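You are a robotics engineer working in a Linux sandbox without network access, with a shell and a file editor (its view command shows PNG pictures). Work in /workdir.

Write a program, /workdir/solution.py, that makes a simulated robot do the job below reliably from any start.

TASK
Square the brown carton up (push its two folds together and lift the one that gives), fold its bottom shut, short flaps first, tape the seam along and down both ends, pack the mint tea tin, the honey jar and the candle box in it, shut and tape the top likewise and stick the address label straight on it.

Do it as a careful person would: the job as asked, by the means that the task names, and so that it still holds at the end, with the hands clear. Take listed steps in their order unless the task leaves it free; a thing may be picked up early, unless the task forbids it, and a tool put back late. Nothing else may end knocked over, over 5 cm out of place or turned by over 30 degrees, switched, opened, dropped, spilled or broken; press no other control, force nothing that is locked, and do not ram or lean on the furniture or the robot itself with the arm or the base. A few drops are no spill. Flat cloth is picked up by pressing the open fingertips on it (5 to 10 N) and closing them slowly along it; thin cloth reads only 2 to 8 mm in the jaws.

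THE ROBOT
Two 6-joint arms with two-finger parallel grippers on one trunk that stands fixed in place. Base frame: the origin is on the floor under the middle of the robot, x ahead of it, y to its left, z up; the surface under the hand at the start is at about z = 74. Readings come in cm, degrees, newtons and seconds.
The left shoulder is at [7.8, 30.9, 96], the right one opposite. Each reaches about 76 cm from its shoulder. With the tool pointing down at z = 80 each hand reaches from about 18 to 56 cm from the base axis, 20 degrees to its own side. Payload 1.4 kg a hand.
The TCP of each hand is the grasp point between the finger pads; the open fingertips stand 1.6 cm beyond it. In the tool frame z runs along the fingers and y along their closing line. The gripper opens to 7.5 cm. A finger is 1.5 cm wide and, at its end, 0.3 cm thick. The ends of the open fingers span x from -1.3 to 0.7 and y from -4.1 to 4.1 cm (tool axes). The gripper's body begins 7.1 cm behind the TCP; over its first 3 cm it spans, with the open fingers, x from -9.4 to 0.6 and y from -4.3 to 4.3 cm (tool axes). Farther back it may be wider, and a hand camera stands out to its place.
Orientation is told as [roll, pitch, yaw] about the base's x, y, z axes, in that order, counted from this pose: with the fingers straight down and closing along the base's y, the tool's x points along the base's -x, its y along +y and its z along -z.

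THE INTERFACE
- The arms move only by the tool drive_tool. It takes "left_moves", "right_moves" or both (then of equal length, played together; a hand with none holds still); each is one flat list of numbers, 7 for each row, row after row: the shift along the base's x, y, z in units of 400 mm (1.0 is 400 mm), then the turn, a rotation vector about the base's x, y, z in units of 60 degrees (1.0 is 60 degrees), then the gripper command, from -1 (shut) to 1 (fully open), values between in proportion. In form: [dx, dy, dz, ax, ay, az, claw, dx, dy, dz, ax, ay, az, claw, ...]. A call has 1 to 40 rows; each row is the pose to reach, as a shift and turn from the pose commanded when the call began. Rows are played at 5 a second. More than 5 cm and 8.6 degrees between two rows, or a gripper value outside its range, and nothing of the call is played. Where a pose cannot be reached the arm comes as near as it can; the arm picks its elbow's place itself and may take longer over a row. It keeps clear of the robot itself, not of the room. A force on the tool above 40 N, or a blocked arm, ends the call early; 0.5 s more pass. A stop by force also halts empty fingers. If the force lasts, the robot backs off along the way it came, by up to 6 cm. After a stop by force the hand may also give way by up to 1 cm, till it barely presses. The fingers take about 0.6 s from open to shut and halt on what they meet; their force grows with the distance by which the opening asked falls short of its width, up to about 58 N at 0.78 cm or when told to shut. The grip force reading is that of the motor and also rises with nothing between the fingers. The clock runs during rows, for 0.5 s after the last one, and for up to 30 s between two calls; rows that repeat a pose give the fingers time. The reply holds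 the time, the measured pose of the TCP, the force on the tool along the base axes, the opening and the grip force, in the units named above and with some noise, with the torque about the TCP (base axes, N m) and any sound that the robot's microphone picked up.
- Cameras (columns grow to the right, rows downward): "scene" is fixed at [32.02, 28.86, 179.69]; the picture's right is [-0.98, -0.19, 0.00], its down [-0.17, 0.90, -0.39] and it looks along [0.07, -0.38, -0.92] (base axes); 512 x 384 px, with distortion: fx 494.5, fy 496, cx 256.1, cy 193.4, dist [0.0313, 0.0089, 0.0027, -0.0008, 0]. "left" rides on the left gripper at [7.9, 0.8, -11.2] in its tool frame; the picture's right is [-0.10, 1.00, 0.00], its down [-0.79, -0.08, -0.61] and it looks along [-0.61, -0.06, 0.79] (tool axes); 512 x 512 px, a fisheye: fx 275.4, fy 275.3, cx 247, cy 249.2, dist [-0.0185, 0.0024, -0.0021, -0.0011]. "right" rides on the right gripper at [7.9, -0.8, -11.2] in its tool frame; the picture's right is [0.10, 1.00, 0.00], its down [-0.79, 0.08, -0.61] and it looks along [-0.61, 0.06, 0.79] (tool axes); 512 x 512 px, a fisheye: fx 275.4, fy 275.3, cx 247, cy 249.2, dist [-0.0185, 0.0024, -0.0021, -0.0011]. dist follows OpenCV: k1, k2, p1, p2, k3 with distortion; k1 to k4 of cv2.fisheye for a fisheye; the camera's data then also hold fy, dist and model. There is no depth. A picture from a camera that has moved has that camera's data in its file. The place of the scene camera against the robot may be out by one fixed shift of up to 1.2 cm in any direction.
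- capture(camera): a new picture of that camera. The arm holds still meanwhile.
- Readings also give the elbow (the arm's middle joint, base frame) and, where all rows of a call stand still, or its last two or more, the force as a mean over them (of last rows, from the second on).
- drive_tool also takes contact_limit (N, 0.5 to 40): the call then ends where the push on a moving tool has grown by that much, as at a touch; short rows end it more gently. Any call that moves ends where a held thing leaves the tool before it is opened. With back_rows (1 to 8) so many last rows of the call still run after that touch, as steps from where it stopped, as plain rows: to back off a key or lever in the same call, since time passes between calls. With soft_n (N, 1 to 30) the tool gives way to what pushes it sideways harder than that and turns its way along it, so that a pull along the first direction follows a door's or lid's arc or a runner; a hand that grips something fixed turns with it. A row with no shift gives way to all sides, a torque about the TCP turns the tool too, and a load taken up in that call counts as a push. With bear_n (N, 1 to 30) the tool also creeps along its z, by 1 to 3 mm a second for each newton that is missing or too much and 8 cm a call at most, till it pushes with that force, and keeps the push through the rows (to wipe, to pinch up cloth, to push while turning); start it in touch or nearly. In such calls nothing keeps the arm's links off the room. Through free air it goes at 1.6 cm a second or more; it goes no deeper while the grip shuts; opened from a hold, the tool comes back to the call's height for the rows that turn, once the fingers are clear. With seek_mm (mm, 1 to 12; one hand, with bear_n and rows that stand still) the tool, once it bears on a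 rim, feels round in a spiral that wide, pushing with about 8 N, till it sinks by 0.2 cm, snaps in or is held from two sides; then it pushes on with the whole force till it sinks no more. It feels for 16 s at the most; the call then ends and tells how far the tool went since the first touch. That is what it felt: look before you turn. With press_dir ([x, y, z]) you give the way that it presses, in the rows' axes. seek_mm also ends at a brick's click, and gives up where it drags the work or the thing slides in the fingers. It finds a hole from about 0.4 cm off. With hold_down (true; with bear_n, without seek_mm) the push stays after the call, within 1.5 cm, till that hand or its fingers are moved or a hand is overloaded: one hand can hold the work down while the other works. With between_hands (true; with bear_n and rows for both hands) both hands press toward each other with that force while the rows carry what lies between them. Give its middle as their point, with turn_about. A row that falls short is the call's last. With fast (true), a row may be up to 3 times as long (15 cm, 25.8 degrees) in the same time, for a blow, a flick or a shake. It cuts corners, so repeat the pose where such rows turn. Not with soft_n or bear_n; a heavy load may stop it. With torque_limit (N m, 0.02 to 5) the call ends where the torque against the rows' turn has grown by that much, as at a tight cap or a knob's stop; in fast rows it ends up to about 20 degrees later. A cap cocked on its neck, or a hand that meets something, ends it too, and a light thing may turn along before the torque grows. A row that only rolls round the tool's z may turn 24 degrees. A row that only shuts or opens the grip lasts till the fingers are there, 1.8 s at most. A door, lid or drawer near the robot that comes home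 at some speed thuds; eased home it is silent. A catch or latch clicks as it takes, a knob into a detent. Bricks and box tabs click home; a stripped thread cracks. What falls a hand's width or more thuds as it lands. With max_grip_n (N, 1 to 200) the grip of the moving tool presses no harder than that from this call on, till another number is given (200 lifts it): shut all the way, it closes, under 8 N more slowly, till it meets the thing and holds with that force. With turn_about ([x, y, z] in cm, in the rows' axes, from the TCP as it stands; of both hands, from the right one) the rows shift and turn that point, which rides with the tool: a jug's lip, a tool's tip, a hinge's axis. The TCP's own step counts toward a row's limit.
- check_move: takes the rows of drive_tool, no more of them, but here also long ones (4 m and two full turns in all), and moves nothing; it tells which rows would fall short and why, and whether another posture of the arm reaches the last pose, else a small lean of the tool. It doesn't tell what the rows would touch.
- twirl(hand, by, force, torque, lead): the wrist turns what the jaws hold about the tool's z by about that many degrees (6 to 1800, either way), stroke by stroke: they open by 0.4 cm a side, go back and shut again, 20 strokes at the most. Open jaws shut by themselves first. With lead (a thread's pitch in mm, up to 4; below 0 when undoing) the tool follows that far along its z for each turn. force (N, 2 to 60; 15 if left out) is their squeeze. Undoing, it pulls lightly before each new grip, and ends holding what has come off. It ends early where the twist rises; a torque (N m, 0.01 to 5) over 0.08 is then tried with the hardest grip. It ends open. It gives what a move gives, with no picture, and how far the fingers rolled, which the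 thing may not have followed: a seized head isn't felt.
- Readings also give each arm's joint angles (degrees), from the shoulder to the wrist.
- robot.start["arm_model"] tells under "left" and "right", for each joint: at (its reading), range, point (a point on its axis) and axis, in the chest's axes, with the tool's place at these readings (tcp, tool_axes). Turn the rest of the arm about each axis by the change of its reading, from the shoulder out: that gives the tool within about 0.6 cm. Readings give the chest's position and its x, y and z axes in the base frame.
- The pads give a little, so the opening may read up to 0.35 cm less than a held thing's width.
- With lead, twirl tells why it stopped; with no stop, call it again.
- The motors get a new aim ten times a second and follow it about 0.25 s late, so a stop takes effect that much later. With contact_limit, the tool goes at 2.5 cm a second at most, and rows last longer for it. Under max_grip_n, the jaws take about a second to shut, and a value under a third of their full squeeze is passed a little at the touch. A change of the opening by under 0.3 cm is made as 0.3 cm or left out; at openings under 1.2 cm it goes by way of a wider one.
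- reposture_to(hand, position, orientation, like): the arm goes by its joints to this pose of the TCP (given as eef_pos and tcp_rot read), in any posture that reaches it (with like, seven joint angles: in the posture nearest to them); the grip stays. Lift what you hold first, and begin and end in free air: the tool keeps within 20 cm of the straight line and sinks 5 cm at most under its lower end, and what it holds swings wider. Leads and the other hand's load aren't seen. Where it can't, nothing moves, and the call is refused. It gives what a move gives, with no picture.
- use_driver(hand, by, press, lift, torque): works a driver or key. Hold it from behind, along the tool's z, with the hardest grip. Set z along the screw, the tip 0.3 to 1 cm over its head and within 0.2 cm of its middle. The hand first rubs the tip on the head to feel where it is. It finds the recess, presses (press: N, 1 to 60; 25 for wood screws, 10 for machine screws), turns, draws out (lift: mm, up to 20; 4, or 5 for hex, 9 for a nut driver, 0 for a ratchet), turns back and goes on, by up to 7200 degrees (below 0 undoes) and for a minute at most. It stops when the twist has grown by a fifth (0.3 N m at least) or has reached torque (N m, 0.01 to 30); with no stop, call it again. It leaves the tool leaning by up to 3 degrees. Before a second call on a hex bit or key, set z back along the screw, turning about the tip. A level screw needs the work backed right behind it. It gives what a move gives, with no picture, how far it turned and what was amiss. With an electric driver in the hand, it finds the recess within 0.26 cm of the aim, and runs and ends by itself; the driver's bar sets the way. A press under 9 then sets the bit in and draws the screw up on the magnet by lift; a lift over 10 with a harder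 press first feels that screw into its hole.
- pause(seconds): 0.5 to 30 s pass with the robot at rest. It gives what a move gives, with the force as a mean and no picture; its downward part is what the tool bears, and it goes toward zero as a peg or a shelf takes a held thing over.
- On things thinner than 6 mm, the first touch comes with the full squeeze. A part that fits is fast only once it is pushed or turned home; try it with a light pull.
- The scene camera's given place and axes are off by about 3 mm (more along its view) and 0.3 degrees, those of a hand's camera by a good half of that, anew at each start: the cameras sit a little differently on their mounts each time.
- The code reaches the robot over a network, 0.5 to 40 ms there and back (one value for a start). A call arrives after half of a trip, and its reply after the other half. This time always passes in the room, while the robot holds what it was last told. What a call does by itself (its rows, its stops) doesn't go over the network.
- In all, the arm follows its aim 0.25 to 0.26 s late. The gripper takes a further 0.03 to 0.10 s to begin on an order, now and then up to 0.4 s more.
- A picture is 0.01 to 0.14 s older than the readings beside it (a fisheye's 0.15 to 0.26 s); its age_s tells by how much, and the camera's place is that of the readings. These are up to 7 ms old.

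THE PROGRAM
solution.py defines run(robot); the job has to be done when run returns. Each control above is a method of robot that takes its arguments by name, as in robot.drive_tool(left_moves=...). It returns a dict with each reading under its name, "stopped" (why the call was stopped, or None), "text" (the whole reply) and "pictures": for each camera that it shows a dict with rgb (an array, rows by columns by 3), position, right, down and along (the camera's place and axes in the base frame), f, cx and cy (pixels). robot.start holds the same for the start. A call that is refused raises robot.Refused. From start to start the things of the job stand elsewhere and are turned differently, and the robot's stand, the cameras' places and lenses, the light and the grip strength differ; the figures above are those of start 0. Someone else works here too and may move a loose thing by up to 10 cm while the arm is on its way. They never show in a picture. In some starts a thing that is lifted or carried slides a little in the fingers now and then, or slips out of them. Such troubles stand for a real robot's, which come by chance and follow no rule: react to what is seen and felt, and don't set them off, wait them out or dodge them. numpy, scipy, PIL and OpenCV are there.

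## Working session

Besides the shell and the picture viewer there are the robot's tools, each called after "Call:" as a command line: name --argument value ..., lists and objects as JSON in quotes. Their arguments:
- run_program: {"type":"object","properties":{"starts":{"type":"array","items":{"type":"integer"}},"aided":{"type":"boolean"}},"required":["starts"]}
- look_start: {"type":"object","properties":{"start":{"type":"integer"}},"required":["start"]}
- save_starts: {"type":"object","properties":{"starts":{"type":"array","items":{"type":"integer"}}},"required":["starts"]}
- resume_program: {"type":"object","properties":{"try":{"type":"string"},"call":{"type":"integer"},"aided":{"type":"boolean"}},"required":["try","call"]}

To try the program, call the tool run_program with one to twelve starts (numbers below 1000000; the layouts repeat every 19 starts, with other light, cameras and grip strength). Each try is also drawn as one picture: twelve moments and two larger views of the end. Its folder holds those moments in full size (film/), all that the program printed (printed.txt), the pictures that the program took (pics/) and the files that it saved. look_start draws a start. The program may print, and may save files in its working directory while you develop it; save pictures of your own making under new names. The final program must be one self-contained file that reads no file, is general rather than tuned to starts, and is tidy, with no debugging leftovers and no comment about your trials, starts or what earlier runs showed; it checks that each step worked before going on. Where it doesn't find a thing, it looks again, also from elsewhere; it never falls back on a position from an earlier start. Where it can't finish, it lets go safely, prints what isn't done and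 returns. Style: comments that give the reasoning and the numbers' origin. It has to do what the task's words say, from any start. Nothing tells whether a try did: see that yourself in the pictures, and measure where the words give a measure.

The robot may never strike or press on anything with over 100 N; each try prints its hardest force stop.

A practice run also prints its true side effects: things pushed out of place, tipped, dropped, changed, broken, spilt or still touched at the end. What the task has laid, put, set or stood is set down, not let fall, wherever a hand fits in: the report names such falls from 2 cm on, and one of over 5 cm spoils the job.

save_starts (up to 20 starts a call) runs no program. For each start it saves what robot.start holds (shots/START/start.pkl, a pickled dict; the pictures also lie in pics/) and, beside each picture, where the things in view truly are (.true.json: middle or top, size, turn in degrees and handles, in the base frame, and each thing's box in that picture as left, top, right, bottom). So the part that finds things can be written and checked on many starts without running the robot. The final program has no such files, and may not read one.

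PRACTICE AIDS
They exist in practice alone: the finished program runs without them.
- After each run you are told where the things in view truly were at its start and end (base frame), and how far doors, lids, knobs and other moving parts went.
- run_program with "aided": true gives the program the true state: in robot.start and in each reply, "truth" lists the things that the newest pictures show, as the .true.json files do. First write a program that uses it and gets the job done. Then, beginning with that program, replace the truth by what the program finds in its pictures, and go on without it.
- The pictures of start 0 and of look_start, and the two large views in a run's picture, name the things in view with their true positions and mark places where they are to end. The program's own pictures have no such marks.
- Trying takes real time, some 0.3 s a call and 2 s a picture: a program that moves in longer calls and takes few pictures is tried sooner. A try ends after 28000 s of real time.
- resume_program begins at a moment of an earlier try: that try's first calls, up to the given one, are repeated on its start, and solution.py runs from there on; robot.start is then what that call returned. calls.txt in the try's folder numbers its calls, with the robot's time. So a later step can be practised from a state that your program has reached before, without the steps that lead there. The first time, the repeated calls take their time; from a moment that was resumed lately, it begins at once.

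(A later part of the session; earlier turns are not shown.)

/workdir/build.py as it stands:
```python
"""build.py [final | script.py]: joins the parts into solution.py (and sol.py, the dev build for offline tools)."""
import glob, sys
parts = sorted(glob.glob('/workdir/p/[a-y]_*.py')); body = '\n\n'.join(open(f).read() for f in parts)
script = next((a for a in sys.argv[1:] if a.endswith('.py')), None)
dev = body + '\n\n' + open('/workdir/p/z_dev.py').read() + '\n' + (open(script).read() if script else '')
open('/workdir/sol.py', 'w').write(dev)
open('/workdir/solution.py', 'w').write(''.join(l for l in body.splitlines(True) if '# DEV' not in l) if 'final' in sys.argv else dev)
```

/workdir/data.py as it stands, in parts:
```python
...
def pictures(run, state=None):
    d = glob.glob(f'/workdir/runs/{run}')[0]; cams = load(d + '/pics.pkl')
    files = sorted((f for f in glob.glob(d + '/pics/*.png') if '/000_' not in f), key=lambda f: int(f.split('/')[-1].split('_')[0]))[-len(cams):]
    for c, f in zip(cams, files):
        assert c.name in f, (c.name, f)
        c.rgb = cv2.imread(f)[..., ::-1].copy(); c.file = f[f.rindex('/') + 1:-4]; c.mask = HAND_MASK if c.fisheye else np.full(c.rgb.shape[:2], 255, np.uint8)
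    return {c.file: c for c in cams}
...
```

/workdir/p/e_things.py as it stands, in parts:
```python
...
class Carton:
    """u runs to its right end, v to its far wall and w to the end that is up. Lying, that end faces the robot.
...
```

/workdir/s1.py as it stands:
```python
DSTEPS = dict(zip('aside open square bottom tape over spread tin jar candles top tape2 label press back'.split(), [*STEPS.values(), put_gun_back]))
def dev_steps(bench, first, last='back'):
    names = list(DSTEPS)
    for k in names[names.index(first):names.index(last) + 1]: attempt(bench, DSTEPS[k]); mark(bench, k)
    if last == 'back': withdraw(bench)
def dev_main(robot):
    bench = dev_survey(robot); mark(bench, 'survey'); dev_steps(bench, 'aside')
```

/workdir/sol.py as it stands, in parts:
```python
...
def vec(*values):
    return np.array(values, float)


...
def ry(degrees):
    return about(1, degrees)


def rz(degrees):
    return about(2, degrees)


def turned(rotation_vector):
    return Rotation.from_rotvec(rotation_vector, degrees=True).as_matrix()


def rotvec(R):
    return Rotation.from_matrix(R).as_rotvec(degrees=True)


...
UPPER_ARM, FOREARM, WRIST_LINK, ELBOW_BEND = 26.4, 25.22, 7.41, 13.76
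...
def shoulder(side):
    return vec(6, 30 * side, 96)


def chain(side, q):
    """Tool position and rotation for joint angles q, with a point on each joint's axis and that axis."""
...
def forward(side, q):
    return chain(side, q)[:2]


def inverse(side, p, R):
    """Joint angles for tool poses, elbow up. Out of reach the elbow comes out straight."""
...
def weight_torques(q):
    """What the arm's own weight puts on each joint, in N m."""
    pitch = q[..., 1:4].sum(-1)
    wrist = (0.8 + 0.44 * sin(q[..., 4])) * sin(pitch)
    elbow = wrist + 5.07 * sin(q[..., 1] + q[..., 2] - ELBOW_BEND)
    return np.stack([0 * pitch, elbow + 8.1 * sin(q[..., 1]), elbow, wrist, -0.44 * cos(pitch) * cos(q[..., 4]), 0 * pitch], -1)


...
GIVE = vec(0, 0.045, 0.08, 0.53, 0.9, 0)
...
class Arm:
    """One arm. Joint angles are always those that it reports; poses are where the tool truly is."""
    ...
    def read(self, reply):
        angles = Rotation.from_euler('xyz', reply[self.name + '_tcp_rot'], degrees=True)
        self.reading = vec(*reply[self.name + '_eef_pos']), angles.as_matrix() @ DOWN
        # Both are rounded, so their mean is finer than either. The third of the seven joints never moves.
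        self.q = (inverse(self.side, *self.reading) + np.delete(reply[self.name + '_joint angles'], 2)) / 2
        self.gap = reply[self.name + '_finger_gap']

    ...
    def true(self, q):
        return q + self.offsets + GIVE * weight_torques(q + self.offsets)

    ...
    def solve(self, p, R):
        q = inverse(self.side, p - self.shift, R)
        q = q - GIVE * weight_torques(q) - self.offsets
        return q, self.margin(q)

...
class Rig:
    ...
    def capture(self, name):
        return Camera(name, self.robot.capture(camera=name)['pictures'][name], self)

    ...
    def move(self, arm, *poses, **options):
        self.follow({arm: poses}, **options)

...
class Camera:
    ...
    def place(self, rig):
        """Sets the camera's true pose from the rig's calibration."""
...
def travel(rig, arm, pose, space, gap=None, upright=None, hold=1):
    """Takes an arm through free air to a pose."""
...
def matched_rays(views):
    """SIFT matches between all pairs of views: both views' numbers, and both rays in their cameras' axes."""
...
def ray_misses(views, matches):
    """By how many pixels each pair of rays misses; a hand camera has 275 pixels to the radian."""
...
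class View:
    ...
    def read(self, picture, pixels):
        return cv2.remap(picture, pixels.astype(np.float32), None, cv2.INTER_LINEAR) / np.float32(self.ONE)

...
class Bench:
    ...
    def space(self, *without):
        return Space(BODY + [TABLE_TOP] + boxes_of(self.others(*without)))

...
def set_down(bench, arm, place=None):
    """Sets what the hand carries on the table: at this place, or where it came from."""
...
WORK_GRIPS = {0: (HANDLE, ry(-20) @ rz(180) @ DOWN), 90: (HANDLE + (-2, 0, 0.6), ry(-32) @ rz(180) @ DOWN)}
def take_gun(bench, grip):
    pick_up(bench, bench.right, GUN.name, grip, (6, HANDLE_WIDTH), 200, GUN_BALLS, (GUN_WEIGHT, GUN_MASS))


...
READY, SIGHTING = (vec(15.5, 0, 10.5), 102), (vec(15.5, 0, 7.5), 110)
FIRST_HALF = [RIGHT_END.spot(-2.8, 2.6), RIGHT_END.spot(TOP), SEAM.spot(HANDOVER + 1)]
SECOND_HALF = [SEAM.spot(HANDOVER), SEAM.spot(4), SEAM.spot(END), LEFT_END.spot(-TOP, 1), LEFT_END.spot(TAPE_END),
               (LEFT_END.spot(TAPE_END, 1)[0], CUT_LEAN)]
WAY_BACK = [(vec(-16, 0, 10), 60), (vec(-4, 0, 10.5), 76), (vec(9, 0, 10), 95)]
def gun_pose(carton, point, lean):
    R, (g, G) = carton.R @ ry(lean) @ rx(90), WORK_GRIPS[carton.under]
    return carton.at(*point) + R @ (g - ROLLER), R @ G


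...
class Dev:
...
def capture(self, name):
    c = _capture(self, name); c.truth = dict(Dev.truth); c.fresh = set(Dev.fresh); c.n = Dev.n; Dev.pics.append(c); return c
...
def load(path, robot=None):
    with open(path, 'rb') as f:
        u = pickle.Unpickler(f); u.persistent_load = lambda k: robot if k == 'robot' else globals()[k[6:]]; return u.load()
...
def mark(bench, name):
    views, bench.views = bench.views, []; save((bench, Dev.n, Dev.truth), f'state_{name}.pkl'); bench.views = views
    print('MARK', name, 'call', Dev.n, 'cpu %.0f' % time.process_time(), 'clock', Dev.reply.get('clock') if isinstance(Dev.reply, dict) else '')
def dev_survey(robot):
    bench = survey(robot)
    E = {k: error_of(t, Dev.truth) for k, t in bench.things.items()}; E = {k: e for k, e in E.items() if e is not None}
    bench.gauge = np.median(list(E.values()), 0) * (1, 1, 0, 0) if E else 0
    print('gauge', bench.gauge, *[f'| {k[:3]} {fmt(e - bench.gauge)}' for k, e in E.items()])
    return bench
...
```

```bash
cd /workdir; cat > q10.py <<'E'
from data import *
import sys, sol
run = sys.argv[1]
b = load(f'runs/{run}/state_survey.pkl'); bench, n = b[0], b[1]; rig = bench.rig
views = [c for c in pictures(run).values() if c.n <= n]
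print(len(views), [c.name[0] for c in views])
views = views[:33]
M = matched_rays(views)
def pose_at(self, q):
    t = self.true(q); p, R, J, A = chain(self.side, t)
    swing = rz(-self.side * t[0]); fore = swing @ ry(t[1] + t[2] - ELBOW_BEND); last = swing @ ry(t[1:4].sum())
    e = self.extra
    return p + self.shift + swing @ e[0:3] + fore @ e[3:6] + last @ e[6:9] + R @ e[9:12], R
Arm.pose_at = pose_at
def fit(sp_shift, sp_extra):
    spread = np.r_[[0.8] * 3, [0.3] * 3, np.tile(np.r_[[6] * 6 + [sp_shift] * 3 + [0.15] * 3 + [0.2] * 3, np.repeat(sp_extra, 3)], 2)]
    def misses(x):
        rig.scene_shift, rig.scene_turn = x[:3], turned(x[3:6])
        for arm, own in zip(rig.arms, x[6:].reshape(2, -1)):
            arm.offsets, arm.shift, arm.eye_shift, arm.eye_turn, arm.extra = own[:6], own[6:9], own[9:12], turned(own[12:15]), own[15:]
        for view in views: view.place(rig)
        return ray_misses(views, M)
    x = np.zeros(len(spread))
    for scale in np.repeat((30, 15, 8, 4, 2, 1, 0.7, 0.7), 2):
        miss = misses(x); weight = 0.3 / scale / (1 + (miss / scale) ** 2)
        slopes = np.array([(misses(x + d) - miss) * 1000 * weight for d in np.eye(len(x)) / 1000])
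        x = x - np.linalg.solve(slopes @ slopes.T + np.diag(spread ** -2), slopes @ (miss * weight) + x / spread ** 2)
    m = abs(misses(x)); r = np.array([views[i].name == 'right' or views[j].name == 'right' for i, j in zip(*M[:2])])
    print(sp_shift, sp_extra, 'median R %.3f L %.3f' % (np.median(m[r]), np.median(m[~r])), '\n   R', rig.right.offsets, rig.right.shift, rig.right.eye_shift, rig.right.extra, '\n   L', rig.left.offsets, rig.left.shift, rig.left.extra)
o = 0.001
fit(3, (o, o, o, o)); fit(0.3, (3, o, o, o)); fit(0.3, (o, 3, o, o)); fit(0.3, (o, o, 3, o)); fit(0.3, (o, o, o, 3)); fit(3, (3, 3, 3, 3))
E
time python3 q10.py 136_start3039
```

```text
37 ['s', 'l', 'l', 'l', 'l', 'l', 'l', 'l', 'l', 'l', 'l', 'l', 'l', 'l', 'l', 'l', 'l', 'r', 'r', 'r', 'r', 'r', 'r', 'r', 'r', 'r', 'r', 'r', 'r', 'r', 'r', 'r', 'r', 'l', 'l', 'r', 'r']
3 (0.001, 0.001, 0.001, 0.001) median R 0.873 L 0.466 
   R [-0.1 -0.  -0.6 10.2 -2.  -1.8] [ 3.5 -0.4 -0.3] [-0. -0.  0.] [ 0. -0. -0. -0. -0. -0.  0. -0.  0. -0. -0.  0.] 
   L [-0.5  0.1 -1.   2.3  0.2 -2.6] [ 0.  -0.7  1.1] [ 0. -0.  0. -0. -0.  0. -0. -0.  0. -0. -0.  0.]
0.3 (3, 0.001, 0.001, 0.001) median R 0.847 L 0.490 
   R [-2.5 -0.1 -0.1  9.8 -2.1 -1.9] [0.3 0.2 0. ] [0. 0. 0.] [ 0.4 -0.4  1.5 -0.  -0.   0.   0.  -0.  -0.   0.   0.   0. ] 
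   L [ 2.2  0.  -1.   2.3  0.2 -2.6] [-0.2 -0.   0. ] [ 0.  -0.   2.5 -0.  -0.   0.  -0.  -0.   0.  -0.  -0.   0. ]
0.3 (0.001, 3, 0.001, 0.001) median R 0.871 L 0.527 
   R [-2.6  0.2  4.4  5.1 -2.1 -1.7] [ 0.2  0.  -0.3] [0. 0. 0.] [ 0.  -0.  -0.  -2.  -0.5  0.1  0.  -0.   0.   0.   0.   0. ] 
   L [ 2.5 -0.1 -0.1  1.4  0.2 -2.6] [-0.1  0.1  0.3] [-0.   0.   0.  -0.5  0.   0.1 -0.   0.   0.  -0.  -0.   0. ]
0.3 (0.001, 0.001, 3, 0.001) median R 0.861 L 0.512 
   R [-2.8  0.4  0.1  9.2 -2.1 -1.6] [ 0.1  0.  -0.2] [-0.   0.  -0.1] [ 0.  -0.  -0.  -0.  -0.   0.   0.3 -0.5  0.4 -0.   0.  -0. ] 
   L [ 2.9 -0.  -1.1  2.5  0.2 -2.6] [-0.1  0.   0.2] [-0.  -0.   0.  -0.  -0.   0.  -0.  -0.1  0.2 -0.   0.   0. ]
0.3 (0.001, 0.001, 0.001, 3) median R 0.909 L 0.514 
   R [-3.2  0.2 -0.1  9.6 -2.  -1.8] [ 0.1  0.1 -0.3] [-0. -0.  0.] [ 0.  -0.  -0.  -0.  -0.   0.   0.  -0.   0.  -0.  -0.1  0. ] 
   L [ 2.8 -0.1 -1.2  2.5  0.2 -2.6] [-0.1 -0.   0.3] [-0.  -0.   0.  -0.  -0.   0.  -0.  -0.   0.  -0.3  0.   0.2]
3 (3, 3, 3, 3) median R 0.800 L 0.490 
   R [-0.   0.   3.3  6.4 -2.1 -1.8] [ 3.4 -0.3 -0.2] [ 0.  0. -0.] [ 0.3 -0.2 -0.2 -1.6 -0.2  0.2  0.2 -0.2  0.4  0.1  0.  -0.1] 
   L [-0.4 -0.1  0.5  1.   0.2 -2.6] [ 0.2 -0.2  0.2] [-0.1 -0.1  0.2 -0.6 -0.1  0.3 -0.  -0.1  0.3 -0.1  0.1  0.1]
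real	0m27.847s
user	0m38.878s
sys	0m0.128s
```

```bash
cd /workdir; cat > q11.py <<'E'
from data import *
import sys, sol
np.set_printoptions(precision=2)
def true(self, q):
    e = self.extra; mid = vec(20, 20, 92, 17, 90, 0)
    return q + self.offsets + (GIVE + e[:6]) * weight_torques(q + self.offsets) + e[6:12] * (q - mid) / 100 + e[12:18] * ((q - mid) / 50) ** 2
Arm.true = true
for run in sys.argv[1:]:
    b = load(f'runs/{run}/state_survey.pkl'); bench, n = b[0], b[1]; rig = bench.rig
    views = [c for c in pictures(run).values() if c.n <= n][:33]
    M = matched_rays(views)
    def fit(sp_extra):
        spread = np.r_[[0.8] * 3, [0.3] * 3, np.tile(np.r_[[6] * 6 + [3] * 3 + [0.15] * 3 + [0.2] * 3, np.repeat(sp_extra, 6)], 2)]
        def misses(x):
            rig.scene_shift, rig.scene_turn = x[:3], turned(x[3:6])
            for arm, own in zip(rig.arms, x[6:].reshape(2, -1)):
                arm.offsets, arm.shift, arm.eye_shift, arm.eye_turn, arm.extra = own[:6], own[6:9], own[9:12], turned(own[12:15]), own[15:]
            for view in views: view.place(rig)
            return ray_misses(views, M)
        x = np.zeros(len(spread))
        for scale in np.repeat((30, 15, 8, 4, 2, 1, 0.7, 0.7), 2):
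            miss = misses(x); weight = 0.3 / scale / (1 + (miss / scale) ** 2)
            slopes = np.array([(misses(x + d) - miss) * 1000 * weight for d in np.eye(len(x)) / 1000])
            x = x - np.linalg.solve(slopes @ slopes.T + np.diag(spread ** -2), slopes @ (miss * weight) + x / spread ** 2)
        m = abs(misses(x)); r = np.array([views[i].name == 'right' or views[j].name == 'right' for i, j in zip(*M[:2])])
        print(run, sp_extra, 'median R %.3f L %.3f' % (np.median(m[r]), np.median(m[~r])), '\n   R', rig.right.offsets, rig.right.shift, rig.right.extra[np.repeat(sp_extra, 6) > 0.01])
        return m
    o = 0.001
    m = fit((o, o, o)); print(' per view', np.array([np.median(m[(M[0] == k) | (M[1] == k)]) for k in range(17, 33)]))
    fit((1, o, o)); fit((o, 3, o)); fit((o, 3, 2))
E
time python3 q11.py 136_start3039 133_start3003
```

```text
136_start3039 (0.001, 0.001, 0.001) median R 0.873 L 0.467 
   R [-0.06 -0.04 -0.61 10.18 -1.99 -1.82] [ 3.5  -0.41 -0.3 ] []
 per view [1.25 0.96 1.12 0.69 0.67 1.81 0.51 0.45 1.08 3.39 5.06 1.1  0.63 1.32 1.55 0.92]
136_start3039 (1, 0.001, 0.001) median R 0.837 L 0.469 
   R [ 0.02  0.62 -0.9   9.81 -1.97 -1.95] [ 3.53 -0.68 -0.45] [ 0.   -0.04  0.03  0.06 -0.22  0.  ]
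136_start3039 (0.001, 3, 0.001) median R 0.804 L 0.468 
   R [-0.05 -0.39 -0.38 10.38 -2.   -1.96] [ 3.75 -0.63 -0.78] [ 0.63  0.   -0.15 -0.38 -0.1  -0.37]
136_start3039 (0.001, 3, 2) median R 0.787 L 0.428 
   R [-0.2  -0.47 -0.35 10.61 -2.07 -1.93] [ 3.72 -0.48 -0.74] [ 0.72  0.38 -0.65 -0.57 -0.44 -0.44 -0.03  0.44  0.25  0.    0.06 -0.03]
133_start3003 (0.001, 0.001, 0.001) median R 0.629 L 0.445 
   R [ 0.46  0.71 -0.7   4.06  1.99  0.62] [1.06 0.11 1.26] []
 per view [0.78 1.2  0.87 0.95 0.43 0.47 0.48 0.38 0.55 1.09 5.82 0.83 0.43 1.27 0.7  0.87]
133_start3003 (1, 0.001, 0.001) median R 0.617 L 0.427 
   R [ 0.34  1.16 -0.78  4.05  1.97  0.59] [0.99 0.26 1.26] [ 0.   -0.03 -0.05  0.04 -0.22  0.  ]
133_start3003 (0.001, 3, 0.001) median R 0.602 L 0.411 
   R [ 0.54  0.5  -1.11  4.38  1.97  0.57] [1.27 0.37 0.87] [ 0.66  0.45  0.55  0.08  0.19 -0.17]
133_start3003 (0.001, 3, 2) median R 0.571 L 0.402 
   R [ 0.62  0.49 -0.92  4.13  1.92  0.56] [1.36 0.38 0.84] [ 0.6  -0.35  0.11  0.4   0.27 -0.21 -0.18 -0.56  0.32 -0.02  0.03  0.01]
real	0m44.734s
user	1m0.321s
sys	0m0.152s
```

```bash
cd /workdir; cat sk.sh st.py; ./sk.sh 136 3039 1
```

```text
#!/bin/bash
# sk.sh RUN START [nth stroke]: one stroke, compactly
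awk -v k=${3:-1} '/hold the carton for/{h++} h>=2*k-1&&h<=2*k{ if(/^\[/){c=$(NF-4)" "$(NF-3)" "$(NF-1); if($2=="l")print $1,"left",$3,$4,$5,"e",$7,$8,$9,c} else if(/^</){print $0,c} else print; if(/RETRY|MARK/)exit}' runs/$(printf %03d $1)_start$2/out.txt | sed 's/      m/ m/g; s/hold the carton for the tape gun//; s/a rip[a-z ,]*/rip /; s/a snap[a-z ,]*/SNAP /' | cut -c1-${W:-125}
import re, glob, sys, numpy as np
def strokes(run):
    out = []; cur = None
    for l in open(f'runs/{run}/out.txt', errors='ignore'):
        if 'SIGHT' in l: cur = []; out.append(cur)
        m = re.match(r'<(\d+)> (\S+) (\S+) F (\S+) (\S+) \| is (\S+) (\S+) (\S+) L(\S+) a(\S+) \| T (\S+) (\S+) (\S+)(.*)', l)
        if m and cur is not None: cur.append(([float(x) for x in m.groups()[:-1]], m[14]))
    return [s for s in out if len(s) > 20]
if __name__ == '__main__':
  print('lateral T-is: sight, right end, seam>0, seam -1..-6, seam<-8, left air, left press | true v min max on left | first press w | snaps at')
  for d in sorted(sum([glob.glob(f'runs/{r}_start*') for r in sys.argv[1:]], [])):
    for k, s in enumerate(strokes(d[5:])[:2]):
        A = np.array([r[0] for r in s]); n, wu, ww, F, P, iu, iv, iw, L, a, tu, tv, tw = A.T; e = tv - iv
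        ph = [np.arange(len(A)) == 0, (wu > 12) & (F > 0), (ww == 6.3) & (iu > 0) & (F > 0), (ww == 6.3) & (iu < -1) & (iu > -6), (ww == 6.3) & (iu < -8) & (iu > -11.5), (wu == -12.7), (wu == -12.4) & (F == 5.5)]
        lp = ph[-1]
        print(d[5:].replace('_start', '/'), *['%5.1f' % e[p].mean() if p.any() else '    -' for p in ph], '|', *(['%.1f %.1f | %.1f' % (tv[lp].min(), tv[lp].max(), tw[lp][0])] if lp.any() else []), '|', *['(%.0f %.1f %.1f L%.0f)' % (tu[i], tv[i], tw[i], L[i]) for i in range(len(s)) if 'snap' in s[i][1]])
 m 30 c 4.6  hand  left [-6.  -0.   0.4 37.4 -0. ] 0
 m 34 c 2.0  hand  left [ -6.4   5.5 -38.3  56.1  27.8] 1
[537] left 35.8 -19.5 98.0 e -0.1 -0.2 -0.1 32.4 -28.5 y-59
[539] left 35.7 -19.5 98.0 e -0.0 -0.1 -0.0 32.4 -28.5 y-59
[541] left 35.8 -19.5 91.5 e 0.4 -0.6 -0.0 32.4 -28.2 y-60
  SIGHT seam 0.1 0.1 roller [1.8 6.5] 0.61
<544> 15.5 7.5 F 0.0 0.0 | is 15.4 1.7 7.0 L111 a0.0 | T 15.6 2.1 7.6  32.4 -28.2 y-60
<546> 15.0 -2.8 F 0.0 0.0 | is 14.8 -0.0 -3.0 L124 a0.0 | T 14.5 -0.8 -1.9  32.4 -28.2 y-60
<548> 12.9 -2.0 F 0.0 0.0 | is 12.8 -0.2 -2.3 L125 a0.2 | T 12.8 -0.9 -1.7  32.4 -28.2 y-60
<550> 12.4 -1.0 F 3.0 0.0 | is 12.5 -0.1 -1.6 L124 a0.2 | T 12.6 -0.8 -0.8  32.4 -28.2 y-60
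<552> 12.4 -0.1 F 5.5 1.2 | is 12.5 0.1 -0.3 L124 a0.1 | T 12.8 -1.0 0.4 rip t90 !! heard:
<554> 12.4 1.4 F 5.5 1.3 | is 12.4 0.1 1.4 L123 a0.1 | T 12.7 -0.9 2.1  32.4 -28.1 y-60
<556> 12.4 2.9 F 5.5 1.3 | is 12.2 0.1 3.1 L122 a-0.0 | T 12.8 -1.0 3.8 rip t90 !! heard:
<558> 12.4 3.6 F 4.0 1.2 | is 12.1 -0.1 3.8 L121 a0.0 | T 12.5 -1.2 4.4  32.3 -28.0 y-60
<560> 12.4 4.3 F 4.0 1.1 | is 11.4 -0.2 5.0 L122 a0.2 | T 12.3 -1.1 5.6 rip t90 !! heard:
<562> 12.4 5.0 F 4.0 0.6 | is 7.6 -0.1 7.4 L128 a0.2 | T 8.1 -0.9 7.9  32.2 -27.9 y-60
<564> 9.3 6.6 F 0.0 0.0 | is 8.9 0.2 6.8 L112 a0.1 | T 9.8 0.0 7.1  32.2 -27.9 y-60
<566> 9.3 6.3 F 3.0 0.0 | is 9.3 0.1 6.1 L111 a0.1 | T 10.0 -0.1 6.5  32.2 -27.9 y-60
<568> 9.3 6.3 F 5.5 0.0 | is 9.5 -0.0 5.9 L111 a0.1 | T 9.9 -0.3 6.6  32.2 -27.9 y-60
<570> 8.0 6.3 F 5.5 1.0 | is 7.0 -0.2 6.0 L107 a0.2 | T 7.8 -0.4 6.4 rip t90 !! heard:
<572> 6.5 6.3 F 5.5 0.3 | is 6.4 0.1 6.1 L100 a0.2 | T 7.2 -0.0 6.5 rip t90 !! heard:
<574> 5.0 6.3 F 5.5 0.3 | is 5.5 0.1 6.0 L98 a0.2 | T 6.3 -0.1 6.4  32.2 -27.9 y-60
<576> 3.5 6.3 F 5.5 0.6 | is 3.4 -0.0 6.1 L97 a0.2 | T 4.0 -0.2 6.5 rip t90 !! heard:
<578> 2.0 6.3 F 5.5 0.5 | is 2.0 0.0 6.1 L95 a0.2 | T 2.7 -0.2 6.5 rip t90 !! heard:
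<580> 2.0 6.3 F 5.5 0.0 | is 2.0 0.0 6.1 L95 a0.1 | T 2.7 -0.1 6.5  32.2 -27.9 y-60
[582] left 35.7 -19.5 94.5 e 0.2 -0.3 0.4 32.2 -27.9 y-60
[584] left 40.3 -16.3 95.5 e 0.4 0.2 -0.0 32.2 -27.9 y-60
[586] left 40.3 -16.3 95.5 e 0.3 0.2 0.0 32.2 -27.9 y-60
[588] left 40.3 -16.3 95.5 e 0.0 -0.0 0.1 32.2 -27.9 y-60
[590] left 40.3 -16.3 91.5 e -0.2 -0.3 -0.2 32.1 -27.9 y-60
<592> 0.6 6.3 F 5.5 0.5 | is 0.1 0.0 6.0 L90 a0.1 | T 1.0 -0.1 6.5 rip t90 !! heard:
<594> -0.9 6.3 F 5.5 0.2 | is -1.4 -0.0 6.0 L84 a0.1 | T -0.6 -0.2 6.4 rip t90 !! heard:
<596> -2.4 6.3 F 5.5 -0.1 | is -2.7 -0.1 5.9 L77 a0.2 | T -2.0 -0.1 6.5 rip t90 !! heard:
<598> -3.9 6.3 F 5.5 -0.3 | is -4.2 0.4 6.0 L71 a-0.1 | T -4.3 -0.2 6.5 rip t90 !! heard:
<600> -5.4 6.3 F 5.5 -0.5 | is -5.9 -0.0 5.9 L63 a-0.1 | T -6.4 -1.4 6.5 rip t90 !! heard:
<602> -6.9 6.3 F 5.5 -0.8 | is -6.5 -0.7 5.9 L52 a0.3 | T -6.8 -1.9 6.3  32.1 -28.0 y-60
<604> -8.4 6.3 F 5.5 -0.5 | is -7.8 -0.2 6.0 L43 a0.5 | T -8.0 -1.9 6.4  32.1 -28.0 y-60
<606> -9.9 6.3 F 5.5 -0.1 | is -10.0 0.3 5.8 L38 a0.3 | T -10.5 -2.0 6.3  32.1 -27.9 y-60
<608> -10.6 6.3 F 4.0 -0.1 | is -11.3 0.4 5.1 L39 a0.1 | T -12.1 -1.7 5.7  32.1 -27.9 y-60
<610> -11.3 6.3 F 4.0 -0.6 | is -12.6 0.3 4.5 L40 a-0.1 | T -13.4 -2.0 5.3  32.1 -28.0 y-60
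<612> -12.7 2.9 F 0.0 1.0 | is -13.0 -0.2 2.3 L36 a-0.0 | T -14.1 -2.8 3.2  32.1 -28.0 y-60
<614> -12.4 2.9 F 3.0 1.0 | is -11.6 -0.5 2.6 L34 a0.3 | T -12.9 -3.1 3.5  32.1 -28.0 y-60
<616> -12.4 2.9 F 5.5 1.0 | is -11.3 -0.3 2.7 L33 a0.4 | T -13.0 -2.8 3.7  32.1 -28.0 y-60
<618> -12.4 1.2 F 5.5 1.0 | is -11.3 0.1 1.7 L33 a0.4 | T -13.0 -2.5 2.7  32.1 -28.0 y-60
<620> -12.4 -0.3 F 5.5 1.3 | is -11.3 0.0 -0.1 L33 a0.4 | T -13.0 -2.5 1.0  32.1 -28.0 y-60
<622> -12.4 -1.8 F 5.5 1.5 | is -11.3 0.0 -1.4 L33 a0.3 | T -13.0 -2.6 -0.3  32.1 -28.0 y-60
<624> -12.4 -1.4 F 4.0 0.0 | is -11.5 0.1 -1.0 L42 a0.3 | T -12.9 -2.3 -0.0  32.1 -28.0 y-60
<626> -12.4 -1.0 F 4.0 0.0 | is -11.9 0.0 -0.7 L54 a0.3 | T -12.9 -1.9 0.2 snap t90 !! heard:
<628> -15.4 0.3 F 0.0 0.0 | is -15.2 0.3 0.2 L54 a0.1 | T -15.8 -2.0 0.7  32.2 -28.0 y-60
<630> -15.4 10.0 F 0.0 0.0 | is -15.1 0.1 10.0 L60 a0.0 | T -15.9 -1.6 10.2  32.2 -28.0 y-60
<632> 9.0 10.0 F 0.0 0.0 | is 9.5 0.1 9.7 L95 a-0.1 | T 10.0 -0.2 10.1  32.2 -28.0 y-60
  LOOK tape gun 37.5 -61.4 12.5  moved 0.1 -0.4 -0.8 score 0.61 err 0.4 -0.3 0.0 -0.5
[652] left 40.3 -16.3 94.5 e 0.1 -0.1 0.3 32.1 -28.0 y-60
[654] left 26.8 44.4 103.3 e 0.0 -0.2 0.0 32.1 -28.0 y-60
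[658] left 44.4 -4.5 103.6 e -0.3 -0.3 -0.2 32.1 -28.0 y-60
[660] left 32.8 -20.7 102.3 e -0.3 -0.6 -0.0 32.1 -28.0 y-60
[663] left 25.9 -11.9 102.0 e -0.1 -0.2 -0.0 32.1 -28.0 y-60
  TAPE L 0 0 0 0 0 0 1 0 0 0 0 0 0 1 0 0 [0. 1. 0.]
  TAPE R 23 22 19 19 20 22 24 28 29 29 18 3 0 0 0 0 [0. 0. 1.]
  TAPE left end 0 0 0 0 [0. 1. 0.]
  !! RETRY the carton's left end is not taped ['<lambda>', 'tape_seam', 'check_tape']
```

```bash
cd /workdir; ls shots | tr '\n' ' '; cat > q12.py <<'E'
from data import *
import pickle
np.set_printoptions(precision=2)
for s in 0, 1, 7, 8, 18:
    st = pickle.load(open(f'shots/{s}/start.pkl', 'rb'))
    for name, side in ('right', -1), ('left', 1):
        a = Arm(name, st)
        print(s, name, inverse(side, *a.reading) - np.delete(st[name + '_joint angles'], 2), st['chest position'], np.array(st['chest axes']).ravel())
    m = st['arm_model']['right']; 
print(m)
E
python3 q12.py
```

```text
0 1 10 11 12 13 14 15 16 17 18 2 3 4 5 6 7 8 9 0 right [-0.09 -0.07  0.13 -0.08 -0.03 -0.09] [0.01, 0.02, 95.99] [1. 0. 0. 0. 1. 0. 0. 0. 1.]
0 left [-0.07 -0.01  0.05  0.02 -0.05 -0.07] [0.01, 0.02, 95.99] [1. 0. 0. 0. 1. 0. 0. 0. 1.]
1 right [-0.03 -0.09  0.08 -0.11 -0.08 -0.02] [-0.01, -0.01, 96.0] [ 1. -0.  0.  0.  1.  0.  0.  0.  1.]
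1 left [ 0.02  0.04 -0.03  0.01  0.    0.02] [-0.01, -0.01, 96.0] [ 1. -0.  0.  0.  1.  0.  0.  0.  1.]
7 right [-0.08 -0.05  0.18 -0.14 -0.07 -0.07] [0.01, -0.01, 96.01] [ 1. -0.  0.  0.  1.  0.  0.  0.  1.]
7 left [ 0.    0.02  0.06 -0.05 -0.01  0.  ] [0.01, -0.01, 96.01] [ 1. -0.  0.  0.  1.  0.  0.  0.  1.]
8 right [-0.05 -0.1   0.16 -0.11  0.02  0.05] [-0.02, -0.0, 96.0] [ 1. -0.  0.  0.  1.  0.  0.  0.  1.]
8 left [-0.07 -0.04  0.1  -0.1  -0.    0.03] [-0.02, -0.0, 96.0] [ 1. -0.  0.  0.  1.  0.  0.  0.  1.]
18 right [ 0.05  0.    0.03 -0.03  0.03 -0.05] [0.01, -0.02, 95.99] [1. 0. 0. 0. 1. 0. 0. 0. 1.]
18 left [-0.    0.01  0.14 -0.17  0.06 -0.  ] [0.01, -0.02, 95.99] [1. 0. 0. 0. 1. 0. 0. 0. 1.]
{'at': [34.12, 19.81, 0.0, 82.0, 77.38, 89.28, 33.36], 'range': [[-148.0, 173.0], [-88.0, 118.0], [0.0, 0.0], [2.0, 175.0], [-88.0, 88.0], [2.0, 178.0], [-118.0, 118.0]], 'point': [[6.0, -30.0, -4.09], [7.65, -28.88, 0.0], [7.65, -28.88, 0.0], [15.06, -23.86, 24.84], [35.93, -9.72, 25.69], [39.29, -7.45, 18.35], [36.04, -9.6, 14.77]], 'axis': [[0.0, 0.0, 1.0], [-0.5609, 0.8279, 0.0], [0.0, 0.0, 0.0], [-0.5609, 0.8279, 0.0], [-0.5609, 0.8279, 0.0], [-0.8278, -0.5608, -0.014], [0.0045, 0.0183, -0.9998]], 'slides': [False, False, False, False, False, False, False], 'tcp': [31.7, -9.42, 1.65], 'tool_axes': [[-0.9999, -0.0132, -0.0048], [-0.0132, 0.9997, 0.0183], [0.0045, 0.0183, -0.9998]]}
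```

```bash
cd /workdir; cat > q13.py <<'E'
from data import *
import sys, sol
np.set_printoptions(precision=2)
def pose_at(self, q):
    p, R = forward(self.side, self.true(q)); T = turned(np.r_[self.extra[:2], 0]); s = shoulder(self.side)
    return s + T @ (p - s) + self.shift, T @ R
Arm.pose_at = pose_at
for run in sys.argv[1:]:
    b = load(f'runs/{run}/state_survey.pkl'); bench, n = b[0], b[1]; rig = bench.rig
    views = [c for c in pictures(run).values() if c.n <= n][:33]
    M = matched_rays(views)
    def fit(sp, eye=(0.15, 0.2)):
        spread = np.r_[[0.8] * 3, [0.3] * 3, np.tile(np.r_[[6] * 6 + [3] * 3 + [eye[0]] * 3 + [eye[1]] * 3, [sp] * 2], 2)]
        def misses(x):
            rig.scene_shift, rig.scene_turn = x[:3], turned(x[3:6])
            for arm, own in zip(rig.arms, x[6:].reshape(2, -1)):
                arm.offsets, arm.shift, arm.eye_shift, arm.eye_turn, arm.extra = own[:6], own[6:9], own[9:12], turned(own[12:15]), own[15:]
            for view in views: view.place(rig)
            return ray_misses(views, M)
        x = np.zeros(len(spread))
        for scale in np.repeat((30, 15, 8, 4, 2, 1, 0.7, 0.7), 2):
            miss = misses(x); weight = 0.3 / scale / (1 + (miss / scale) ** 2)
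            slopes = np.array([(misses(x + d) - miss) * 1000 * weight for d in np.eye(len(x)) / 1000])
            x = x - np.linalg.solve(slopes @ slopes.T + np.diag(spread ** -2), slopes @ (miss * weight) + x / spread ** 2)
        m = abs(misses(x)); r = np.array([views[i].name == 'right' or views[j].name == 'right' for i, j in zip(*M[:2])])
        print(run, sp, eye, 'median R %.3f L %.3f' % (np.median(m[r]), np.median(m[~r])))
        for a in rig.arms: print('   ', a.name[0], a.offsets, a.shift, a.extra, a.eye_shift, rotvec(a.eye_turn))
    fit(0.001); fit(3); fit(0.001, (2, 3))
E
time python3 q13.py 136_start3039 136_start3029
```

```text
136_start3039 0.001 (0.15, 0.2) median R 0.873 L 0.466
    l [-0.47  0.13 -1.05  2.31  0.25 -2.57] [ 0.01 -0.74  1.06] [-0. -0.] [-0.22 -0.02  0.16] [-0.08 -0.32  0.  ]
    r [-0.06 -0.04 -0.61 10.18 -1.99 -1.82] [ 3.5  -0.41 -0.3 ] [0. 0.] [-0.01 -0.01  0.01] [-0.04 -0.13  0.  ]
136_start3039 3 (0.15, 0.2) median R 0.834 L 0.461
    l [-0.05  0.29 -1.04  2.31  0.28 -2.57] [ 0.04 -0.28 -0.06] [-0.56 -1.16] [-0.24 -0.03  0.15] [-0.1  -0.31  0.01]
    r [ 0.22 -0.24 -0.59 10.19 -1.98 -1.83] [ 3.48 -0.71 -0.04] [-0.25  0.01] [ 0.01 -0.01  0.02] [-0.02 -0.15 -0.  ]
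136_start3039 0.001 (2, 3) median R 0.871 L 0.464
    l [-0.41  0.12 -0.91  2.23  0.23 -2.2 ] [ 0.05 -0.66  1.11] [-0. -0.] [-0.23  0.06  0.22] [-0.09 -0.36  0.36]
    r [-0.09 -0.   -0.61 10.2  -1.99 -1.38] [ 3.5  -0.37 -0.3 ] [0. 0.] [ 0.04 -0.15  0.04] [-0.08 -0.24 -0.46]
136_start3029 0.001 (0.15, 0.2) median R 0.492 L 0.501
    l [-0.02 -0.1  -0.13 -5.66  0.1   0.11] [-1.76 -0.1   1.34] [0. 0.] [-0.18  0.01  0.07] [-0.19  0.08 -0.01]
    r [ 1.01  0.19 -1.01 -1.41  2.27  4.32] [-0.38 -0.35  1.2 ] [-0. -0.] [ 0.24  0.07 -0.37] [-0.15  0.03 -0.03]
136_start3029 3 (0.15, 0.2) median R 0.489 L 0.495
    l [ 0.02 -0.24 -0.12 -5.66  0.07  0.1 ] [-1.8  -0.03  0.79] [-0.16 -0.42] [-0.18  0.02  0.08] [-0.18  0.09 -0.01]
    r [ 0.81  0.13 -1.05 -1.37  2.26  4.34] [-0.56 -0.12  1.01] [-0.44 -0.44] [ 0.24  0.07 -0.37] [-0.16  0.03 -0.03]
136_start3029 0.001 (2, 3) median R 0.490 L 0.500
    l [-0.04 -0.12 -0.09 -5.69  0.08  0.04] [-1.76 -0.09  1.31] [0. 0.] [-0.22 -0.02  0.07] [-0.21  0.15 -0.1 ]
    r [ 0.98  0.23 -1.04 -1.4   2.28  3.79] [-0.35 -0.33  1.15] [-0. -0.] [ 0.26  0.19 -0.43] [-0.16  0.03  0.5 ]
real	0m23.241s
user	0m35.187s
sys	0m0.156s
```

```bash
cd /workdir; python3 st.py 131 133 136 | cut -c1-75
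```

```text
lateral T-is: sight, right end, seam>0, seam -1..-6, seam<-8, left air, lefTraceback (most recent call last):
  File "/workdir/st.py", line 12, in <module>
    for k, s in enumerate(strokes(d[5:])[:2]):
                          ~~~~~~~^^^^^^^
  File "/workdir/st.py", line 7, in strokes
    if m and cur is not None: cur.append(([float(x) for x in m.groups()[:-1]], m[14]))
                                           ~~~~~^^^
ValueError: could not convert string to float: '?'
```

```bash
cd /workdir; python3 st.py 133 136 | cut -c1-68; cat > q14.py <<'E'
from data import *
np.set_printoptions(precision=0)
for run in '136_start3039', '136_start3032':
    b = load(f'runs/{run}/state_bottom.pkl')[0]; c = b.carton; print(run, c.x, c.y, c.yaw)
    for spot in [SIGHTING, *FIRST_HALF, *SECOND_HALF]:
        q, m = b.right.solve(*gun_pose(c, *spot)); print(spot[0], '%.0f' % spot[1], b.right.true(q), '%.0f' % m, weight_torques(b.right.true(q)) * 100)
E
python3 q14.py
```

```text
lateral T-is: sight, right end, seam>0, seam -1..-6, seam<-8, left a
133/3002   0.6   0.4   0.6   0.6   0.3   0.3   0.3 | 0.1 0.4 | 2.9 |
133/3002   0.5   0.4   0.5   0.6   0.4   0.2  -0.2 | -0.3 -0.2 | 2.8
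133/3003   0.1   0.1   0.1   0.0  -0.2  -0.3  -0.5 | -0.6 -0.3 | 2.8
133/3003   0.6   0.6   0.2   0.1  -0.5  -0.1   0.1 | -0.0 0.1 | 2.8 
133/3004   0.3   0.4   0.5   0.5   0.0   0.2   0.4 | 0.2 0.5 | 3.4 |
133/3004   0.2   0.5   0.4   0.4   0.1   0.5   0.8 | 0.4 0.9 | 2.8 |
133/3012   0.5   0.7   0.8   0.8   0.2   0.5   0.7 | 0.6 0.8 | 2.7 |
133/3012   0.6   0.5   0.3   0.1  -0.2   0.0   0.3 | -0.2 0.4 | 2.6 
133/3016   0.1  -0.1   0.2   0.3   0.2   0.3   0.4 | 0.1 0.4 | 3.1 |
133/3016   0.3   0.1   0.2   0.3  -0.0  -0.4  -0.8 | -0.9 -0.4 | 2.4
133/3017   0.1  -0.0   0.1   0.2   0.1   0.3   0.4 | 0.3 0.5 | 2.8 |
133/3017   0.2   0.3   0.2   0.1  -0.1   0.2   0.3 | 0.1 0.5 | 2.5 |
133/3018   0.1   0.1   0.2   0.2   0.2   0.3   0.6 | 0.2 0.6 | 3.0 |
133/3018   0.4   0.3   0.4   0.4   0.3   0.3   0.3 | 0.1 0.3 | 3.0 |
136/3020   0.3  -0.2   0.4   0.2  -1.0  -1.7  -1.5 | -1.7 -1.5 | 3.9
136/3020   0.1   0.8   0.7   0.7   0.1  -0.6  -0.8 | -0.5 -0.0 | 3.9
136/3025   0.2   0.5   0.4   0.4   0.1   0.4   0.6 | 0.4 0.6 | 3.2 |
136/3025   0.4   0.4   0.2   0.1  -0.1   0.3   0.5 | -0.0 0.7 | 3.2 
136/3027   0.4   0.2   0.3   0.2   0.1   0.2   0.3 | 0.2 0.3 | 3.1 |
136/3027   0.6   0.7   0.5   0.4   0.3   0.2   0.1 | 0.1 0.1 | 2.6 |
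136/3029   0.6   0.1   0.2   0.3   0.1   0.0  -0.0 | -0.4 0.3 | 3.1 
136/3029   0.4   0.2   0.4   0.5   0.4     -     - | | (13 0.3 1.2 L
136/3032   0.6   0.5   0.2  -0.0  -0.3  -0.1  -0.1 | -0.1 -0.0 | 3.3
136/3032   0.7   0.6   0.2  -0.1  -0.4  -0.1   0.3 | -0.1 0.4 | 2.8 
136/3033   0.3   0.2   0.1   0.3   0.3   0.4   0.3 | 0.2 0.5 | 4.4 |
136/3033   0.6   0.4   0.5   0.4   0.2   0.3   0.3 | 0.7 1.2 | 3.2 |
136/3039   0.4  -1.0  -0.2  -0.6  -2.2  -2.6  -2.5 | -2.8 -2.5 | 3.7
136/3039   0.3  -0.9  -0.3  -0.6  -1.9  -2.3  -2.4 | -1.9 -1.6 | 4.3
136_start3039 38.70605847694998 -25.128338216434578 -58.26580985183898
[16.  0.  8.] 110 [-39.  27.  57.  64.  22. -35.] 19 [  0. 900. 528.  52.  34.   0.]
[15.  0. -3.] 124 [-41.  41.  65.  55.  17. -35.] 14 [   0. 1072.  536.   30.   40.    0.]
[12.  0.  5.] 118 [-39.  27.  67.  59.  20. -31.] 16 [  0. 910. 544.  44.  37.   0.]
[1. 0. 6.] 91 [-16. -27. 113.  32.  45. -20.] 42 [  0. 221. 583.  98.  15.   0.]
[2. 0. 6.] 95 [-21. -21. 110.  33.  40. -21.] 36 [  0. 293. 582.  91.  18.   0.]
[-4.  0.  6.] 70 [ 32. -44. 124.  29.  97. -19.] 43 [  0.  23. 582. 117.  -2.   0.]
[-11.   0.   6.] 38 [ 89. -17. 125.  18. 159. -19.] 15 [  0. 351. 582.  77. -24.   0.]
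[-13.   0.   5.] 36 [ 92.  -9. 123.  18. 162. -15.] 12 [  0. 436. 569.  70. -28.   0.]
[-12.  -0.  -2.] 36 [ 91.  -7. 137.  -1. 162. -18.] 13 [  0. 432. 525.  72. -27.   0.]
[-13.  -0.  -2.] 55 [ 82. -26. 138.  10. 148.  -9.] 26 [  0. 237. 589.  88. -20.   0.]
136_start3032 37.198104134768265 -26.257211473508267 -58.57272226937754
[16.  0.  8.] 110 [-40.  31.  55.  62.  22. -36.] 18 [  0. 956. 534.  50.  35.   0.]
[15.  0. -3.] 124 [-42.  48.  59.  56.  17. -36.] 13 [   0. 1132.  535.   28.   40.    0.]
[12.  0.  5.] 118 [-40.  32.  64.  58.  20. -33.] 16 [  0. 968. 545.  42.  37.   0.]
[1. 0. 6.] 91 [-19. -24. 116.  28.  43. -22.] 39 [  0. 265. 592.  95.  16.   0.]
[2. 0. 6.] 95 [-24. -18. 112.  29.  38. -22.] 34 [  0. 341. 589.  89.  19.   0.]
[-4.  0.  6.] 70 [ 24. -44. 129.  24.  90. -21.] 42 [  0.  29. 596. 117.  -0.   0.]
[-11.   0.   6.] 38 [ 85. -20. 133.   9. 157. -24.] 19 [  0. 307. 582.  82. -22.   0.]
[-13.   0.   5.] 36 [ 89. -12. 131.   8. 160. -21.] 15 [  0. 391. 565.  76. -25.   0.]
[-12.  -0.  -2.] 36 [ 88.  -7. 144. -12. 159. -23.] 16 [  0. 397. 503.  78. -24.   0.]
[-13.  -0.  -2.] 55 [ 78. -28. 145.   3. 144. -13.] 29 [  0. 202. 587.  92. -17.   0.]
```

```bash
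cd /workdir; sed -n 1,200p p/e_things.py | grep -n "class Carton" -A32 | head -70; cat > x1.py <<'E'
exec(open('/workdir/s1.py').read())
def dev_main(robot):
    bench = dev_survey(robot); mark(bench, 'survey'); dev_steps(bench, 'aside', 'aside')
    rig, arm = bench.rig, bench.right
    c = Carton(38.7, -25.1, -58.3)
    take_gun(bench, lambda _: WORK_GRIPS[0])
    def tell(name):
        rig.capture('scene'); g = Dev.fresh.get('red tape gun'); rig.capture('right')
        (p, R), (_, gg, G) = arm.pose, arm.cargo
        if g is None: return print('TELL', name, '?')
        centre = p + R @ ((vec(0, 0, 2.9) - gg) @ G); handle = p + R @ ((vec(-9.36, -1.75, 2.9) - gg) @ G)
        print('TELL', name, arm.true(arm.q).round(), 'centre', vec(*g['centre']) - centre + bench.gauge[:3], 'handle', vec(*g['handles'][0]) - handle + bench.gauge[:3], 'dir(tool)', (vec(*g['centre']) - centre - vec(*g['handles'][0]) + handle) @ R)
    tell('lifted')
    travel(rig, arm, gun_pose(c, *READY), bench.space(), hold=3)
    for spot in [SIGHTING, *FIRST_HALF, *SECOND_HALF[1:], *WAY_BACK]:
        rig.move(arm, gun_pose(c, *spot), hold=3); tell('L%.0f' % spot[1])
    set_down(bench, arm)
E
python3 build.py x1.py
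```

```text
102:class Carton:
103-    """u runs to its right end, v to its far wall and w to the end that is up. Lying, that end faces the robot.
104-
105-    Its place and angles may be given by arrays, for as many cartons at once.
106-    """
107-    x: float
108-    y: float
109-    yaw: float
110-    skew: float = 90       # the angle between its walls
111-    left: float = 0        # the flaps at the end that is up: 0 in line with their walls and 90 shut
112-    right: float = 0
113-    near: float = 0
114-    far: float = 0
115-    under: float = 0       # all flaps at the other end
116-    lying: float = 0       # 1 on its near wall, 0 on its end, and between these while it is turned
117-    taped: bool = False    # whether the end that is up is taped shut
118-    contents: tuple = ()   # boxes that fill what is packed, in its own frame
119-    name = 'carton'
120-    spots = {}
121-
122-    @property
123-    def R(self):
124-        return rz(self.yaw) @ rx(90 * self.lying)
125-
126-    def at(self, u=0.0, v=0.0, w=0.0):
127-        on_wall, on_end = 0.2 + WIDTH / 2 * sin(self.skew), HEIGHT / 2 + max(0.2, FLAP * cos(self.under))
128-        z = on_wall * sin(90 * self.lying) + on_end * cos(90 * self.lying)
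129-        return point_of(self.x, self.y, TABLE + z) + self.R @ vec(u, v, w)
130-
131-    def slid(self, u):
132-        return replace(self, x=self.x + u * cos(self.yaw), y=self.y + u * sin(self.yaw))
133-
134-    def wall(self, name):
```

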